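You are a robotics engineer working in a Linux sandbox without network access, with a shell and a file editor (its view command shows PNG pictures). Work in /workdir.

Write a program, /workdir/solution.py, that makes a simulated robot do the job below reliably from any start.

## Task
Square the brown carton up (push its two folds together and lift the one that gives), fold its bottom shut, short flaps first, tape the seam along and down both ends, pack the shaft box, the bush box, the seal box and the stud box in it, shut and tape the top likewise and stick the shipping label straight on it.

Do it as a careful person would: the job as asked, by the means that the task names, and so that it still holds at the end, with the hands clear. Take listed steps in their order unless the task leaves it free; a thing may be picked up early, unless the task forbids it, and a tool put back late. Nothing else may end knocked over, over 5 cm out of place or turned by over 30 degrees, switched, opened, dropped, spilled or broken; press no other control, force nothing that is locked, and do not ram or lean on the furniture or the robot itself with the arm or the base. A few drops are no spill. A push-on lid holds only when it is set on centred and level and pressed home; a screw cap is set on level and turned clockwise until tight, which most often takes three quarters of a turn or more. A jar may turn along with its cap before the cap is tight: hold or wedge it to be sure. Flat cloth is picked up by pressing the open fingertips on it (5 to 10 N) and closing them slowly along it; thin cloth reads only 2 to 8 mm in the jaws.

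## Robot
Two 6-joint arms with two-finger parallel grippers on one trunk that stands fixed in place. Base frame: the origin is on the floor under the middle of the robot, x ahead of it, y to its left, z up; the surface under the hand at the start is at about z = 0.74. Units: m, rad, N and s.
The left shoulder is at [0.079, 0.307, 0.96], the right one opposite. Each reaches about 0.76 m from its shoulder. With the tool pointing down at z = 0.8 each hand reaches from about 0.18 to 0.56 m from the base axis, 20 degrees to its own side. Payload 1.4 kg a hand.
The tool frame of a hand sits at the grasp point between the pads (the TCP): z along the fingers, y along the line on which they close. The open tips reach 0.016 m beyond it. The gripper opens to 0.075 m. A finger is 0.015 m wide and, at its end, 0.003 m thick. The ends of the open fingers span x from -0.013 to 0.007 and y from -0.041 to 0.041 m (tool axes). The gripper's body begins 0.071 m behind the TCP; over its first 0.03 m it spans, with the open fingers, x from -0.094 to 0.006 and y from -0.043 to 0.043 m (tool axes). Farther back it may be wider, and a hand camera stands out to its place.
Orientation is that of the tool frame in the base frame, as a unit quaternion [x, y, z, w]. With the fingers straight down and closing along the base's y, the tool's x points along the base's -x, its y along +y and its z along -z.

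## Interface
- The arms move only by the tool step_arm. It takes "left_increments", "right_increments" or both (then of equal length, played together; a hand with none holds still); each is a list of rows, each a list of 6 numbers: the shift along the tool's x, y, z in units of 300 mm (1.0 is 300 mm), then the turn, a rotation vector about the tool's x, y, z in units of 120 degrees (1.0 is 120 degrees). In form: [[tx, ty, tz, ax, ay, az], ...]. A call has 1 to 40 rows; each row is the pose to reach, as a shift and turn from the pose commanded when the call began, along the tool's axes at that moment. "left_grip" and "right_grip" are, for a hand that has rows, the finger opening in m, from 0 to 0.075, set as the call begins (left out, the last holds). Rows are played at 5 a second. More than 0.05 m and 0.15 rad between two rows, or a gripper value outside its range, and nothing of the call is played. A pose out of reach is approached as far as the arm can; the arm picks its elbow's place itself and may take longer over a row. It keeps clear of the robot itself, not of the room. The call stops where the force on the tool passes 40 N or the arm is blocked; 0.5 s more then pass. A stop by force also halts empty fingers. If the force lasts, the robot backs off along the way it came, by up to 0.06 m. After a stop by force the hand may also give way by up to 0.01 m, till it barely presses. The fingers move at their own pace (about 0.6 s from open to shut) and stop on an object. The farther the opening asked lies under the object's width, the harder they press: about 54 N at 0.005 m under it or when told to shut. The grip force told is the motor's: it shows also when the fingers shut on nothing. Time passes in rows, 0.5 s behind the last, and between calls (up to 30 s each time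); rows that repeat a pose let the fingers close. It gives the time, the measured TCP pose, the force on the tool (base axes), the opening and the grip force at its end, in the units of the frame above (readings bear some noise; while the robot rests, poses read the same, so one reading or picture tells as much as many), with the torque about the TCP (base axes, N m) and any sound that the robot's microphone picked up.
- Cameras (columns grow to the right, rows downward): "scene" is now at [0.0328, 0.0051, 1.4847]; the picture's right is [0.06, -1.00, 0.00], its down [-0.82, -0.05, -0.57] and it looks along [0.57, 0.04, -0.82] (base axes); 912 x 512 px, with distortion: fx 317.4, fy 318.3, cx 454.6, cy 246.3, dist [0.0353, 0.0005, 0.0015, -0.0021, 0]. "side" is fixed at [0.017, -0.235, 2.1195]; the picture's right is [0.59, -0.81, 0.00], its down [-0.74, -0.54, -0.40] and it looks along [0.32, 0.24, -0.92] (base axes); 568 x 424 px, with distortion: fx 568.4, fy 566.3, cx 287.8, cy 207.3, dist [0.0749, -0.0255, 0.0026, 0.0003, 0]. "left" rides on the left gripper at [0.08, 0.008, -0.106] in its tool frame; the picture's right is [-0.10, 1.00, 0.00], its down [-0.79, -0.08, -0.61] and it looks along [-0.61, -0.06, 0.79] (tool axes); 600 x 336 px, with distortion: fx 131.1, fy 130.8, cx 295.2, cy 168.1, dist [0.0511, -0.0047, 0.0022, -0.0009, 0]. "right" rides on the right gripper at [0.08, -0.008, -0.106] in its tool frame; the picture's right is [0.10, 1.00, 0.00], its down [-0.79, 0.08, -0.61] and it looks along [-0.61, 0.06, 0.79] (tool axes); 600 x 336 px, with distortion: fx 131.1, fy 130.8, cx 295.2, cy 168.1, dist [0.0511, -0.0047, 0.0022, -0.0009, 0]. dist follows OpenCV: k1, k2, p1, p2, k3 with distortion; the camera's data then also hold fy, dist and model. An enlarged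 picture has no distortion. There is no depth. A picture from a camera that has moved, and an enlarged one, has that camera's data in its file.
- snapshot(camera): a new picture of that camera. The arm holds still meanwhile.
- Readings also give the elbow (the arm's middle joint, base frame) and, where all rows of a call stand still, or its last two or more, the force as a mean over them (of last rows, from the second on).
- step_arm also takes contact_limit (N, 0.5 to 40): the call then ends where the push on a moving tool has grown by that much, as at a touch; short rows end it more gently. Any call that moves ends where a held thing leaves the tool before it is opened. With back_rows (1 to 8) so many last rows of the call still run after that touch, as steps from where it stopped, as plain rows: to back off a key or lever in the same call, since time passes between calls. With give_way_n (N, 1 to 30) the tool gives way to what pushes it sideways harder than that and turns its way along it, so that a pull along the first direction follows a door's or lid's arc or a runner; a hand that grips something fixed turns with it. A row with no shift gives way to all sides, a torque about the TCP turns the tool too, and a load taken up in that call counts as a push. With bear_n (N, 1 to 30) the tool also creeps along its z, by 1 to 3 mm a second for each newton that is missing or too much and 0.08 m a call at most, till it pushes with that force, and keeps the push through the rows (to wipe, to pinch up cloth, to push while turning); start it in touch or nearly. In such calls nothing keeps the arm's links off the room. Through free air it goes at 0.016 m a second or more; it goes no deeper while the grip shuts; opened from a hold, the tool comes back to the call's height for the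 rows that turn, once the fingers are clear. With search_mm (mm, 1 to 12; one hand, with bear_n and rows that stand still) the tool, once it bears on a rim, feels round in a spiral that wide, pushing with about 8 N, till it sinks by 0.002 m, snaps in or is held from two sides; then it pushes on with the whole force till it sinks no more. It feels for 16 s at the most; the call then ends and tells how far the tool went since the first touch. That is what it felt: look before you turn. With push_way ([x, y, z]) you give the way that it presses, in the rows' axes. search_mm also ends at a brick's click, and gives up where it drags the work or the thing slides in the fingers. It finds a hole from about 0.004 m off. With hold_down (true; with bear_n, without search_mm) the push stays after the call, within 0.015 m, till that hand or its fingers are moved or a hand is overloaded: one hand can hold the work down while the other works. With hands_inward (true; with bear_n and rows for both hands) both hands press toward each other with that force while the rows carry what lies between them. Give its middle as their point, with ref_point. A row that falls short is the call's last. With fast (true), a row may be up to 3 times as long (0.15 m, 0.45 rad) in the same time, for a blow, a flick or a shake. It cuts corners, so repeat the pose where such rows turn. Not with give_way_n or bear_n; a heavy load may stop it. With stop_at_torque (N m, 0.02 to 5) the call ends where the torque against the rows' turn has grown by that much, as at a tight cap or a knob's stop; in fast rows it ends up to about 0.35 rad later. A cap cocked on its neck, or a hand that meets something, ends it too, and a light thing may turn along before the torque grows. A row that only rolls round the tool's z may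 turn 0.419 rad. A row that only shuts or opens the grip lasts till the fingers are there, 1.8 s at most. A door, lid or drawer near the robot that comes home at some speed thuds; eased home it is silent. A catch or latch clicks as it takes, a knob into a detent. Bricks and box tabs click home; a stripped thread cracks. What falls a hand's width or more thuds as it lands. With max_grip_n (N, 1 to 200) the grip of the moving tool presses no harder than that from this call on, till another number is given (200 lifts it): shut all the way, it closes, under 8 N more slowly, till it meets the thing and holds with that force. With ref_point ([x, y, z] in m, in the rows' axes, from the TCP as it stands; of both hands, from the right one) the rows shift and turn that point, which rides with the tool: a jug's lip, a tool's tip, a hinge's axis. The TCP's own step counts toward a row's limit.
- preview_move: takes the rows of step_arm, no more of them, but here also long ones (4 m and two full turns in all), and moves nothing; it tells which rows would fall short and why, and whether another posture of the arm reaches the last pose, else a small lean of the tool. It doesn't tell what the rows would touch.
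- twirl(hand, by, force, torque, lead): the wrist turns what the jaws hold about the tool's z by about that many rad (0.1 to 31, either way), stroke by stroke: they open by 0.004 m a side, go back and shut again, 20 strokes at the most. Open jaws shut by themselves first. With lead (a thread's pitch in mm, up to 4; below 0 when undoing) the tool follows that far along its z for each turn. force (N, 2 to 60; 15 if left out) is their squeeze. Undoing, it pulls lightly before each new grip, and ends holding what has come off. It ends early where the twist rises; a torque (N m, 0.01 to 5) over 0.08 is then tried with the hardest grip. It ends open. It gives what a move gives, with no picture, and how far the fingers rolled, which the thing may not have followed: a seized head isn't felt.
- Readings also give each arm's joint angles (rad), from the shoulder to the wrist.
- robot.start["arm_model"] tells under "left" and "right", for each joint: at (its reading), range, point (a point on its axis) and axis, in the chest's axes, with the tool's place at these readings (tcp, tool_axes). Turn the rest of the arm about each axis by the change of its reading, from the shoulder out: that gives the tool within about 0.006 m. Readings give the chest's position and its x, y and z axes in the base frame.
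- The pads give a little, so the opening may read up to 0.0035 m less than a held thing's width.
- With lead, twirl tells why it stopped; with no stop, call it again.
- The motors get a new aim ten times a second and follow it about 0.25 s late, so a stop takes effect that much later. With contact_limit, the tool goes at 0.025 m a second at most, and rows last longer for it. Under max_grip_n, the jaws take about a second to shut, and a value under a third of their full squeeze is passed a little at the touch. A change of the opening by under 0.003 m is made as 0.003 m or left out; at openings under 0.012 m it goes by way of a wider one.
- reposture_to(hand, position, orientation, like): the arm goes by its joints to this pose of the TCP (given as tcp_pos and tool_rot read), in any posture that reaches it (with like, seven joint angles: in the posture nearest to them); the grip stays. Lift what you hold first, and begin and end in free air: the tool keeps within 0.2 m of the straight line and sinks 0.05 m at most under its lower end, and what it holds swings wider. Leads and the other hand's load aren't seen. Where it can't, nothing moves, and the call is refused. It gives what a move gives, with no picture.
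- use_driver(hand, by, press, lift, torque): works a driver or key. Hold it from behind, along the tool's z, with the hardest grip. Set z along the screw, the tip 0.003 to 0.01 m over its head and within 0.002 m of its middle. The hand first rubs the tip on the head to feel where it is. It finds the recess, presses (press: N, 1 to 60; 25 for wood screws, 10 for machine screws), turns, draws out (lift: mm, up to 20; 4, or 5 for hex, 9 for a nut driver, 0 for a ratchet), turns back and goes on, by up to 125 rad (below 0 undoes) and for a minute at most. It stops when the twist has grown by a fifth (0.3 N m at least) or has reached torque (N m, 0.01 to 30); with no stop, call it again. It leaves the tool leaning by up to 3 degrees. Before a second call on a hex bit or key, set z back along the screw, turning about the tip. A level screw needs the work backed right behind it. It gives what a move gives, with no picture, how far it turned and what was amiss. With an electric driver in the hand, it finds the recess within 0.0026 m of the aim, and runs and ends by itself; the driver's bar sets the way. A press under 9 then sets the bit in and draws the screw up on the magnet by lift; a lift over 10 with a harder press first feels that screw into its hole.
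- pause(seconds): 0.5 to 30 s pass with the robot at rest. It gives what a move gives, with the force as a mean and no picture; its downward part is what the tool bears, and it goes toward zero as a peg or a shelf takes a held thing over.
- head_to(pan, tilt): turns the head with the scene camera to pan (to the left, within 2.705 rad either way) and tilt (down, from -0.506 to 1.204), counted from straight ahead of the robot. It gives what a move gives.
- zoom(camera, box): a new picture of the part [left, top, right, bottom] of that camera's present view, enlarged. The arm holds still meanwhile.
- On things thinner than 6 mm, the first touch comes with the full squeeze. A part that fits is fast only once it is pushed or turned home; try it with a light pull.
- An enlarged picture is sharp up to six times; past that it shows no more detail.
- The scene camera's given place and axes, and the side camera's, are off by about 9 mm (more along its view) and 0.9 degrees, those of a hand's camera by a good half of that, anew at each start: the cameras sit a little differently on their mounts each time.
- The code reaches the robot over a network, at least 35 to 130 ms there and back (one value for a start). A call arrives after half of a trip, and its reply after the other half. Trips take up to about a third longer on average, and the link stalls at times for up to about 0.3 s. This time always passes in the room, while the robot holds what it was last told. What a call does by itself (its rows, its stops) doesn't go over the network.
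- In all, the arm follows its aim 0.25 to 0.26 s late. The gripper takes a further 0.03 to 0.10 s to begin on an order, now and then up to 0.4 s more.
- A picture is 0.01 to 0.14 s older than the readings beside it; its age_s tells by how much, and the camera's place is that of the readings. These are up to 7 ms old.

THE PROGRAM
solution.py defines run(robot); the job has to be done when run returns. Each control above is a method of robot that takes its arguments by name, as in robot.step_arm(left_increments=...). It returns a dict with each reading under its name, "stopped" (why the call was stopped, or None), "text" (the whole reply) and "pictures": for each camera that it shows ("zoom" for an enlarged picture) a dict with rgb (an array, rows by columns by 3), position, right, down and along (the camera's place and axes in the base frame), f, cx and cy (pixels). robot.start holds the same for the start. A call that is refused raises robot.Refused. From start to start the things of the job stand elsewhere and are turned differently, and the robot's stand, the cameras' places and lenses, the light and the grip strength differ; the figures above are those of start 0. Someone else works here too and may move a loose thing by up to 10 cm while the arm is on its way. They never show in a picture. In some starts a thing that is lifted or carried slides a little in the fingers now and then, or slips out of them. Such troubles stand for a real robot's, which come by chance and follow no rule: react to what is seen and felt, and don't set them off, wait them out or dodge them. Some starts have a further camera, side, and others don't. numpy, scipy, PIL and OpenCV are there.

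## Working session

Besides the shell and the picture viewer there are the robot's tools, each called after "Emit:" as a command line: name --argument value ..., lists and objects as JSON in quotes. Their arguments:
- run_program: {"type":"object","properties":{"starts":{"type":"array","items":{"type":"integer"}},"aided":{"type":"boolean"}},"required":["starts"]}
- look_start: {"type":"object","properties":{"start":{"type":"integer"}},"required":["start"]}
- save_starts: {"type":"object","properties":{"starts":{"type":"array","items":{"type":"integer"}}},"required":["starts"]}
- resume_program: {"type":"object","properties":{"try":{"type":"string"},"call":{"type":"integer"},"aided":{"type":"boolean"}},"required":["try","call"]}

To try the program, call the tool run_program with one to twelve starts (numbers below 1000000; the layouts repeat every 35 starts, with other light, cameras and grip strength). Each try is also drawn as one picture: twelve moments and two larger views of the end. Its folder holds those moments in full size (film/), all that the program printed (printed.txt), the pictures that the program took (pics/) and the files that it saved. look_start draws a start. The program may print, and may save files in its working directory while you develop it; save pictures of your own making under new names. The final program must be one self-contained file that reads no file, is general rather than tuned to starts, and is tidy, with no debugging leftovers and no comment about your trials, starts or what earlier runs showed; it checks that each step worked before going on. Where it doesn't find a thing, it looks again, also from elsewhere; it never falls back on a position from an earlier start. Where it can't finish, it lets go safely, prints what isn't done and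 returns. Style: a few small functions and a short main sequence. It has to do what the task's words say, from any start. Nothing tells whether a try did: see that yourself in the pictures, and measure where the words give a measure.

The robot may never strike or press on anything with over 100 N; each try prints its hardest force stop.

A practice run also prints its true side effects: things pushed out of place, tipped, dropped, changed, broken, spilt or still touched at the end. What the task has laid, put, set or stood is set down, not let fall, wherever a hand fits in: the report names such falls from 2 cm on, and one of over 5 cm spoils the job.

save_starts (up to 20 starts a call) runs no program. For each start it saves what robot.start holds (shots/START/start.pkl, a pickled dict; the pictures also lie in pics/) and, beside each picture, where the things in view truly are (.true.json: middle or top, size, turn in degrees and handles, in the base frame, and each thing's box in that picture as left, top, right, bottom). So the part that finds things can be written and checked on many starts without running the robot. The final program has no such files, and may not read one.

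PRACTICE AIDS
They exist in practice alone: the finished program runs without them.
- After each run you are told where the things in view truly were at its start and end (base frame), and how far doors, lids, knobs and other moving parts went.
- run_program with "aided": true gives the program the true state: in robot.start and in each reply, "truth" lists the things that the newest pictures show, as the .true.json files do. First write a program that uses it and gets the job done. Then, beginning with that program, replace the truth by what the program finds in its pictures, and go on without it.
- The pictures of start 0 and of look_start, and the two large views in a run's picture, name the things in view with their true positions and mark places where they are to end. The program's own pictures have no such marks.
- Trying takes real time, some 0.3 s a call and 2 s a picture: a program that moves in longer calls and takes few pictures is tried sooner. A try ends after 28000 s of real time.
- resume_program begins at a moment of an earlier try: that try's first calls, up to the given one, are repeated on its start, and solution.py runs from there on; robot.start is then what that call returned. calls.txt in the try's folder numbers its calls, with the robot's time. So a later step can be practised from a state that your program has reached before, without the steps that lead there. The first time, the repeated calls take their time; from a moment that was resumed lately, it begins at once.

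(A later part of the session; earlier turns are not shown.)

View /workdir/v/m.png

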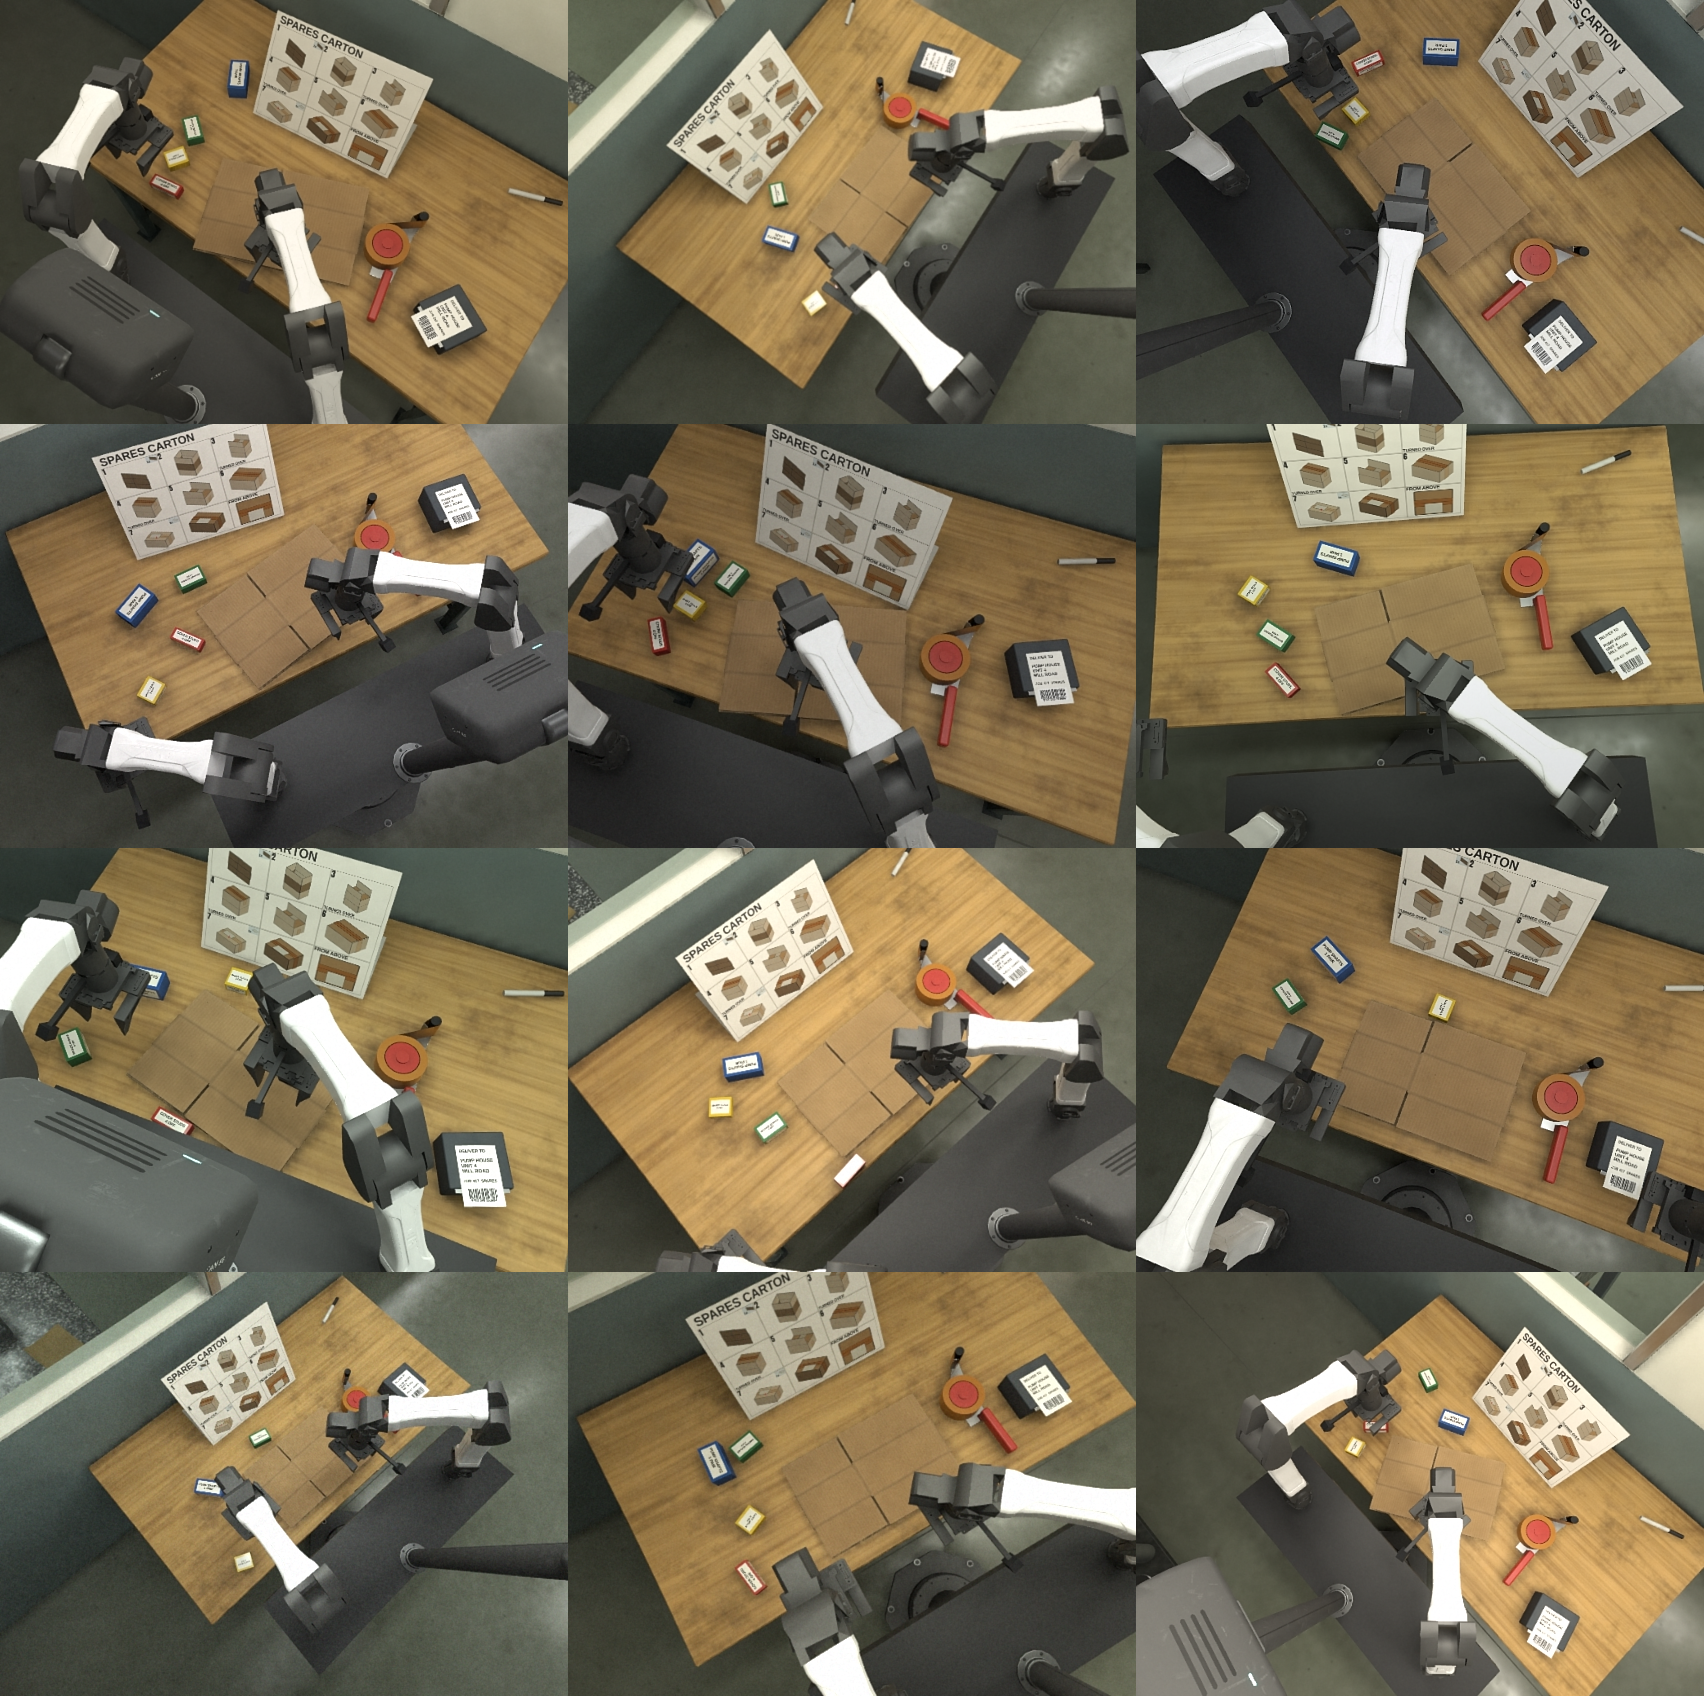

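```bash
cd /workdir; cat > solution.py <<'E'
import numpy as np, os, sys, time
from PIL import Image
from scipy.spatial.transform import Rotation as R
def run(robot):
    print(os.getcwd(), sys.path, os.listdir('.'))
    try: print(os.listdir('/workdir'))
    except Exception as e: print(e)
    print([m for m in dir(robot) if not m.startswith('_')])
    print(robot.start.keys())
    n=8
    r=robot.step_arm(right_increments=[[0,-0.37/0.3*(i+1)/n*1.0,-0.08/0.3*(i+1)/n,0,0,0] for i in range(n)]+[[0,-0.37/0.3*1.0,-0.08/0.3,0,0,0]])
    print(r['text']); print(r.keys()); print(r['pictures'].keys())
    r=robot.snapshot(camera='scene'); print(r['text']); print(r.keys())
    for box in ([320,90,500,220],[320,90,410,165],[400,90,490,165],[325,145,415,215],[400,145,490,215],[480,200,600,330],[330,210,520,360]):
        r=robot.zoom(camera='scene',box=box); print(r['text'], {k:v for k,v in r['pictures']['zoom'].items() if k!='rgb'}, r['pictures']['zoom']['rgb'].shape)
    for box in ([350,200,450,330],[400,270,500,360],[240,0,440,190]):
        r=robot.zoom(camera='side',box=box); print(r['text'])
    r=robot.preview_move(right_increments=[[0,0,0.1,0,0,0],[-2,0,0.1,0,0,0]]); print(r)
E
```

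```text
(no output)
```

Emit:
run_program --starts '[0]' --aided true

```text
start 0: the program ran to its end; ended at 3 s after 13 calls; force stops 0; side effects: none; picture: runs/003_start0/film.png
truly, at the start (base frame, m): brown carton middle [0.417, 0.197, 0.742], turned -67.0 degrees; shaft box middle [0.715, 0.474, 0.765], turned -147.0 degrees; brown carton inside top [0.376, 0.18, 0.828], turned -67.0 degrees; bush box middle [0.51, 0.473, 0.757], turned -128.0 degrees; seal box middle [0.417, 0.452, 0.753], turned 148.0 degrees; stud box middle [0.338, 0.418, 0.754], turned -80.0 degrees; shipping label middle [0.44, -0.34, 0.815], turned -119.0 degrees; brown carton back bottom flap middle [0.396, 0.004, 0.752], turned to 0.0 degrees (shut 90.0, open 0.0); brown carton front bottom flap middle [0.33, 0.161, 0.742], turned to 0.0 degrees (shut 90.0, open 0.0); brown carton left bottom flap middle [0.32, 0.195, 0.749], turned to 0.0 degrees (shut 90.0, open 0.0); brown carton back wall middle [0.482, 0.04, 0.752], turned to 178.0 degrees (shut 90.0, open 0.0); brown carton left wall middle [0.403, 0.229, 0.749], turned to 2.0 degrees (shut 90.0, open 0.0); red tape gun middle [0.501, -0.158, 0.769], turned 14.0 degrees; brown carton left top flap middle [0.486, 0.264, 0.749], turned to 0.0 degrees (shut 90.0, open 0.0); brown carton back top flap middle [0.569, 0.076, 0.752], turned to 0.0 degrees (shut 90.0, open 0.0); brown carton front top flap middle [0.504, 0.233, 0.742], turned to 0.0 degrees (shut 90.0, open 0.0)
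truly, at the end (base frame, m): brown carton middle [0.417, 0.197, 0.742], turned -67.0 degrees; shaft box middle [0.715, 0.474, 0.765], turned -147.0 degrees; brown carton inside top [0.376, 0.18, 0.828], turned -67.0 degrees; bush box middle [0.51, 0.473, 0.757], turned -128.0 degrees; seal box middle [0.417, 0.452, 0.753], turned 148.0 degrees; stud box middle [0.338, 0.418, 0.754], turned -80.0 degrees; shipping label middle [0.44, -0.34, 0.815], turned -119.0 degrees; label feeder middle [0.463, -0.352, 0.777], turned -119.0 degrees; brown carton left bottom flap middle [0.32, 0.195, 0.749], turned to 0.0 degrees (shut 90.0, open 0.0); brown carton left wall middle [0.403, 0.229, 0.749], turned to 2.0 degrees (shut 90.0, open 0.0); brown carton left top flap middle [0.486, 0.264, 0.749], turned to 0.0 degrees (shut 90.0, open 0.0); brown carton front bottom flap middle [0.33, 0.161, 0.742], turned to 0.0 degrees (shut 90.0, open 0.0); brown carton front top flap middle [0.504, 0.233, 0.742], turned to 0.0 degrees (shut 90.0, open 0.0); red tape gun middle [0.501, -0.158, 0.769], turned 14.0 degrees
truly, parts that move: brown carton back bottom flap turns from 90 (shut) to 0 (open) degrees: 0 at the start, 0 to 0 on the way, 0 at the end; brown carton front bottom flap turns from 90 (shut) to 0 (open) degrees: 0 at the start, 0 to 0 on the way, 0 at the end; brown carton left bottom flap turns from 90 (shut) to 0 (open) degrees: 0 at the start, 0 to 0 on the way, 0 at the end; brown carton back wall turns from 90 (shut) to 0 (open) degrees: 178 at the start, 178 to 178 on the way, 178 at the end; brown carton left wall turns from 90 (shut) to 0 (open) degrees: 2 at the start, 2 to 2 on the way, 2 at the end; brown carton left top flap turns from 90 (shut) to 0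 (open) degrees: 0 at the start, 0 to 0 on the way, 0 at the end; brown carton back top flap turns from 90 (shut) to 0 (open) degrees: 0 at the start, 0 to 0 on the way, 0 at the end; brown carton front top flap turns from 90 (shut) to 0 (open) degrees: 0 at the start, 0 to 0 on the way, 0 at the end
nd (1 is at the shoulder); short by 0.467 m and 0.0 rad; no clear posture reaches the last pose from here)', 'truth': [{'name': 'brown carton', 'centre': [0.417, 0.197, 0.742], 'size': [0.24, 0.101, 0.004], 'yaw': -67.0, 'tilt': 0, 'foot_top_z': [0.74, 0.743]}, {'name': 'shaft box', 'centre': [0.715, 0.474, 0.765], 'size': [0.096, 0.052, 0.05], 'yaw': -147.0, 'tilt': 0, 'foot_top_z': [0.74, 0.79]}, {'name': 'brown carton inside', 'top': [0.376, 0.18, 0.828], 'size': [0.228, 0.158], 'yaw': -67.0}, {'name': 'bush box', 'centre': [0.51, 0.473, 0.757], 'size': [0.072, 0.046, 0.034], 'yaw': -128.0, 'tilt': 0, 'foot_top_z': [0.74, 0.774]}, {'name': 'seal box', 'centre': [0.417, 0.452, 0.753], 'size': [0.056, 0.05, 0.026], 'yaw': 148.0, 'tilt': 0, 'foot_top_z': [0.74, 0.766]}, {'name': 'stud box', 'centre': [0.338, 0.418, 0.754], 'size': [0.084, 0.032, 0.028], 'yaw': -80.0, 'tilt': 0, 'foot_top_z': [0.74, 0.768]}, {'name': 'shipping label', 'centre': [0.44, -0.34, 0.815], 'size': [0.076, 0.114, 0.0], 'yaw': -119.0, 'tilt': 0, 'foot_top_z': [0.814, 0.816]}, {'name': 'label feeder', 'centre': [0.463, -0.352, 0.777], 'size': [0.12, 0.118, 0.075], 'yaw': -119.0, 'tilt': 0, 'foot_top_z': [0.74, 0.815]}, {'name': 'brown carton left bottom flap', 'centre': [0.32, 0.195, 0.749], 'handles': [[0.299, 0.156, 0.75]], 'moves': 'turns', 'axis': [0.38, -0.92, 0.03], 'pivot': [0.36, 0.211, 0.749], 'now': 0.0, 'shut_open': [90.0, 0.0]}, {'name': 'brown carton left wall', 'centre': [0.403, 0.229, 0.749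], 'moves': 'turns', 'axis': [-0.92, -0.38, 0.0], 'pivot': [0.436, 0.151, 0.75], 'now': 2.0, 'shut_open': [90.0, 0.0]}, {'name': 'brown carton left top flap', 'centre': [0.486, 0.264, 0.749], 'handles': [[0.519, 0.277, 0.749]], 'moves': 'turns', 'axis': [-0.38, 0.92, -0.03], 'pivot': [0.447, 0.247, 0.749], 'now': 0.0, 'shut_open': [90.0, 0.0]}, {'name': 'brown carton front bottom flap', 'centre': [0.33, 0.161, 0.742], 'handles': [[0.283, 0.183, 0.742]], 'moves': 'turns', 'axis': [-0.38, 0.92, 0.0], 'pivot': [0.37, 0.177, 0.742], 'now': 0.0, 'shut_open': [90.0, 0.0]}, {'name': 'brown carton front top flap', 'centre': [0.504, 0.233, 0.742], 'handles': [[0.536, 0.246, 0.742]], 'moves': 'turns', 'axis': [0.38, -0.92, 0.0], 'pivot': [0.464, 0.216, 0.742], 'now': 0.0, 'shut_open': [90.0, 0.0]}, {'name': 'red tape gun', 'centre': [0.501, -0.158, 0.769], 'size': [0.307, 0.125, 0.058], 'yaw': 14.0, 'tilt': 0, 'foot_top_z': [0.74, 0.798], 'handles': [[0.414, -0.197, 0.769]]}], 'pictures': {}}
```

```bash
cd /workdir; ls -R runs | head -80; cut -c1-900 runs/003_start0/printed.txt; cat runs/003_start0/calls.txt | cut -c1-300
```

```text
runs:
003_start0

runs/003_start0:
calls.txt
film
film.png
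pics
printed.txt
solution.py

runs/003_start0/film:
00_0s.png
01_0s.png
02_0s.png
03_2s.png
04_2s.png
05_2s.png
06_2s.png
07_2s.png
08_2s.png
09_3s.png
10_3s.png
11_3s.png

runs/003_start0/pics:
000_left.json
000_left.png
000_right.json
000_right.png
000_scene.json
000_scene.png
000_side.json
000_side.png
002_scene.json
002_scene.png
003_zoom.json
003_zoom.png
004_zoom.json
004_zoom.png
005_zoom.json
005_zoom.png
006_zoom.json
006_zoom.png
007_zoom.json
007_zoom.png
008_zoom.json
008_zoom.png
009_zoom.json
009_zoom.png
010_zoom.json
010_zoom.png
011_zoom.json
011_zoom.png
012_zoom.json
012_zoom.png
['shots', 'solution.py', 'v', 'tools_ov.py', 'pics', 'start0', 'runs']
['Refused', 'start']
dict_keys(['stopped', 'text', 'time', 'left_tcp_pos', 'left_tool_rot', 'left_ft_force', 'left_ft_torque', 'left_opening', 'left_gripper_force', 'left_joint angles', 'left_elbow', 'right_tcp_pos', 'right_tool_rot', 'right_ft_force', 'right_ft_torque', 'right_opening', 'right_gripper_force', 'right_joint angles', 'right_elbow', 'chest position', 'chest axes', 'head pan, tilt', 'truth', 'pictures', 'arm_model'])
time: 2.2
left_tcp_pos: [0.2749, 0.4041, 1.0016]
left_tool_rot: [-0.001, 1.0, 0.001, 0.0]
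left_ft_force: [-0.2, -0.3, 0.1]
left_ft_torque: [0.0, 0.02, -0.03]
left_opening: 0.075
left_gripper_force: 0.1
left_joint angles: [-0.382, 0.026, 0.0, 1.712, 1.4, 1.573, -0.38]
left_elbow: [0.0851, 0.3102, 1.224]
right_tcp_pos: [0.2763, -0.3268, 1.0352]
right_tool_rot: [-0.001, 1.0, -0.004, 0.005]
right_ft_force: [-3.4, 1.7, -3.4]
right_ft_torque: [-0.07, -0.05, -0.06]
right_opening: 0.075
right_gripper_force: 0.0
right_joint angles: [-0.098, -0.03, 0.0, 1.634, 1.527, 1.578, -0.099]
right_elbow: [0.0719, -0.301, 1.224]
right hand out of reach, approached as far as the arm can: row 8 (row 8: joint 4 at its end (1 is at the shoulder); short by 0.022 m and 0.0 rad)
right joints allow a turn about the tool's z of: [1.396, -1.047]
chest position: [0.0, -0.0, 0.96]
chest axes: [[1.0, 0.0, 0.0], [0.0, 1.0, 0.0], [0.0, 0.0, 1.0]]
head pan, tilt: [0.065, 0.967]
dict_keys(['stopped', 'text', 'time', 'left_tcp_pos', 'left_tool_rot', 'left_ft_force', 'left_ft_torque', 'left_opening', 'left_gripper_force', 'left_joint angles', 'left_elbow', 'right_tcp_pos', 'right_tool_rot', 'right_ft_force', 'right_ft_torque', 'right_opening', 'right_gripper_force', 'right_joint angles', 'right_elbow', 'right hand out of reach, approached as far as the arm can', "right joints allow a turn about the tool's z of", 'chest position', 'chest axes', 'head pan, tilt', 'truth', 'pictures'])
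dict_keys([])
taken
dict_keys(['stopped', 'text', 'taken', 'truth', 'pictures'])
3.99 times; it has an f, cx and cy of its own {'position': array([0.0328, 0.0051, 1.4847]), 'right': array([ 0.0644, -0.9979,  0.    ]), 'down': array([-0.8212, -0.053 , -0.5682]), 'along': array([ 0.5671,  0.0366, -0.8229]), 'f': 1266.1, 'cx': 631.5, 'cy': 617.7, 'age_s': 0.033} (514, 912, 3)
6.91 times; it has an f, cx and cy of its own {'position': array([0.0328, 0.0051, 1.4847]), 'right': array([ 0.0644, -0.9979,  0.    ]), 'down': array([-0.8211, -0.053 , -0.5682]), 'along': array([ 0.5671,  0.0366, -0.8229]), 'f': 2194.6, 'cx': 1068.9, 'cy': 1069.7, 'age_s': 0.026} (514, 912, 3)
6.94 times; it has an f, cx and cy of its own {'position': array([0.0328, 0.0051, 1.4847]), 'right': array([ 0.0644, -0.9979,  0.    ]), 'down': array([-0.8212, -0.053 , -0.5682]), 'along': array([ 0.5671,  0.0366, -0.8229]), 'f': 2201.8, 'cx': 521.6, 'cy': 1074.2, 'age_s': 0.019} (514, 912, 3)
7.37 times; it has an f, cx and cy of its own {'position': array([0.0328, 0.0051, 1.4847]), 'right': array([ 0.0644, -0.9979,  0.    ]), 'down': array([-0.8211, -0.053 , -0.5682]), 'along': array([ 0.5671,  0.0366, -0.8229]), 'f': 2340.4, 'cx': 1074.8, 'cy': 742.4, 'age_s': 0.045} (514, 912, 3)
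7.38 times; it has an f, cx and cy of its own {'position': array([0.0328, 0.0051, 1.4847]), 'right': array([ 0.0644, -0.9979,  0.    ]), 'down': array([-0.8211, -0.053 , -0.5682]), 'along': array([ 0.5671,  0.0366, -0.8229]), 'f': 2343.1, 'cx': 526.3, 'cy': 744.0, 'age_s': 0.029} (514, 912, 3)
3.97 times; it has an f, cx and cy of its own {'position': array([0.0328, 0.0051, 1.4847]), 'right': array([ 0.0644, -0.9979,  0.    ]), 'down': array([-0.8211, -0.053 , -0.5682]), 'along': array([ 0.5671,  0.0366, -0.8229]), 'f': 1260.6, 'cx': 118.2, 'cy': 183.4, 'age_s': 0.022} (514, 912, 3)
3.45 times; it has an f, cx and cy of its own {'position': array([0.0328, 0.0051, 1.4847]), 'right': array([ 0.0644, -0.9979,  0.    ]), 'down': array([-0.8211, -0.053 , -0.5682]), 'along': array([ 0.5671,  0.0366, -0.8229]), 'f': 1095.5, 'cx': 556.4, 'cy': 124.9, 'age_s': 0.048} (514, 912, 3)
3.24 times; it has an f, cx and cy of its own
4.70 times; it has an f, cx and cy of its own
2.23 times; it has an f, cx and cy of its own
{'stopped': None, 'text': 'right hand would fall short: row 2 (row 2: joint 4 at its end (1 is at the shoulder); short by 0.467 m and 0.0 rad; no clear posture reaches the last pose from here)', 'right hand would fall short': 'row 2 (row 2: joint 4 at its end (1 is at the shoulder); short by 0.467 m and 0.0 rad; no clear posture reaches the last pose from here)', 'truth': [{'name': 'brown carton', 'centre': [0.417, 0.197, 0.742], 'size': [0.24, 0.101, 0.004], 'yaw': -67.0, 'tilt': 0, 'foot_top_z': [0.74, 0.743]}, {'name': 'shaft box', 'centre': [0.715, 0.474, 0.765], 'size': [0.096, 0.052, 0.05], 'yaw': -147.0, 'tilt': 0, 'foot_top_z': [0.74, 0.79]}, {'name': 'brown carton inside', 'top': [0.376, 0.18, 0.828], 'size': [0.228, 0.158], 'yaw': -67.0}, {'name': 'bush box',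 'centre': [0.51, 0.473, 0.757], 'size': [0.072, 0.046, 0.034], 'yaw': -128.0, 'tilt': 0, 'foot_top_z': [0.74, 0.774]}, {
1 2.2 s step_arm
2 2.2 s snapshot
3 2.3 s zoom
4 2.3 s zoom
5 2.4 s zoom
6 2.5 s zoom
7 2.5 s zoom
8 2.6 s zoom
9 2.6 s zoom
10 2.7 s zoom
11 2.7 s zoom
12 2.8 s zoom
13 2.8 s preview_move
```

View /workdir/runs/003_start0/film.png

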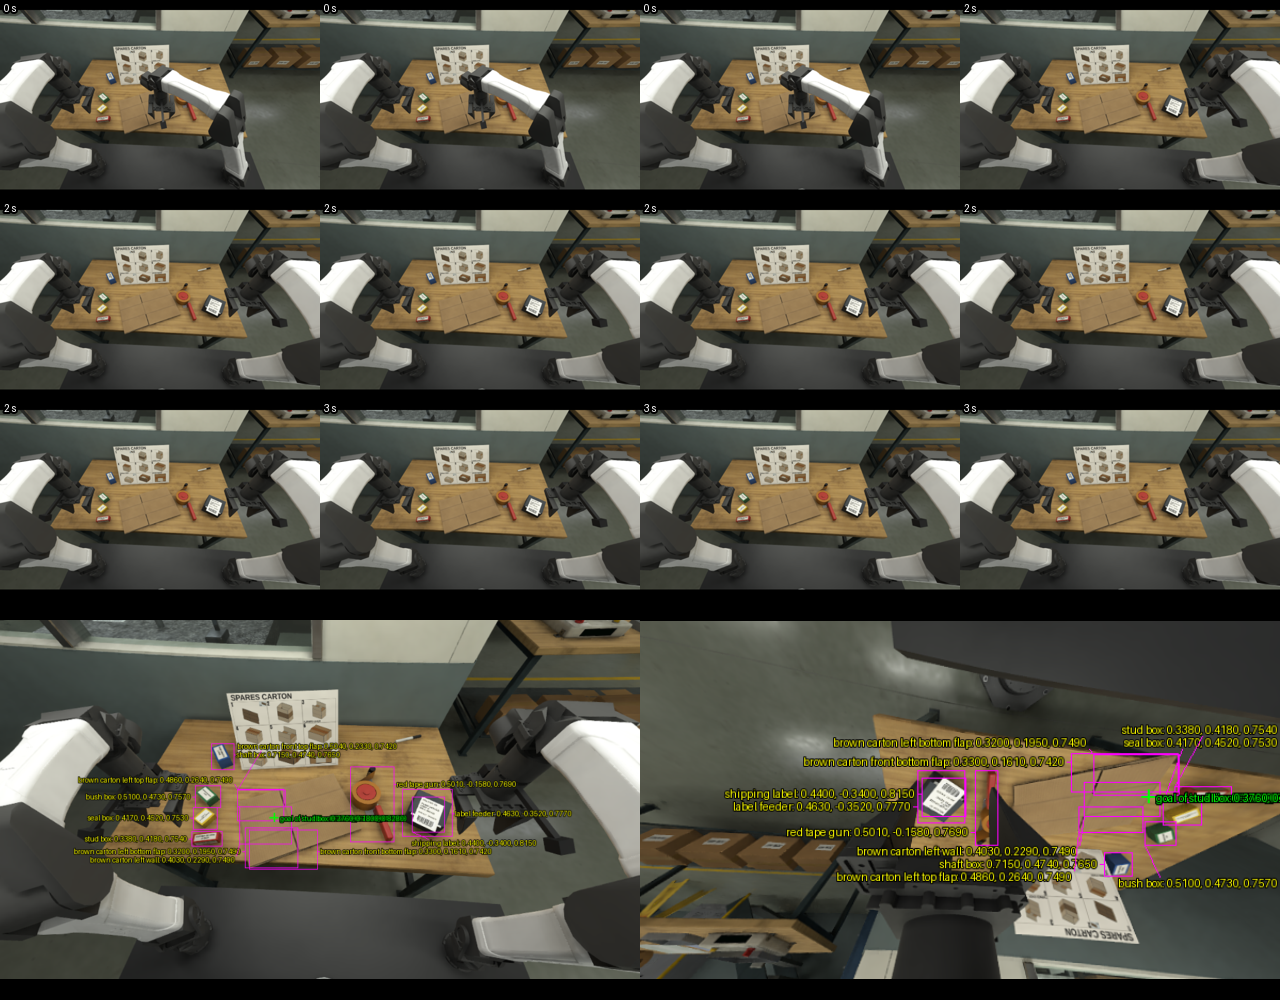

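```bash
cd /workdir; cat > mont.py <<'E'
import sys
from PIL import Image
def mont(files,out,cols=2,scale=1.0):
    ims=[Image.open(f).convert('RGB') for f in files]
    if scale!=1: ims=[i.resize((int(i.width*scale),int(i.height*scale)),Image.LANCZOS) for i in ims]
    W=max(i.width for i in ims);H=max(i.height for i in ims)
    rows=(len(ims)+cols-1)//cols
    m=Image.new('RGB',(W*cols,H*rows))
    for k,i in enumerate(ims): m.paste(i,((k%cols)*W,(k//cols)*H))
    m.save(out)
if __name__=='__main__':
    mont(sys.argv[4:],sys.argv[1],int(sys.argv[2]),float(sys.argv[3]))
E
p=runs/003_start0/pics; python3 mont.py v/a.png 2 1 $p/004_zoom.png $p/005_zoom.png $p/006_zoom.png $p/007_zoom.png; python3 mont.py v/b.png 2 1 $p/003_zoom.png $p/008_zoom.png $p/009_zoom.png $p/010_zoom.png $p/011_zoom.png $p/012_zoom.png
```

```text
(no output)
```

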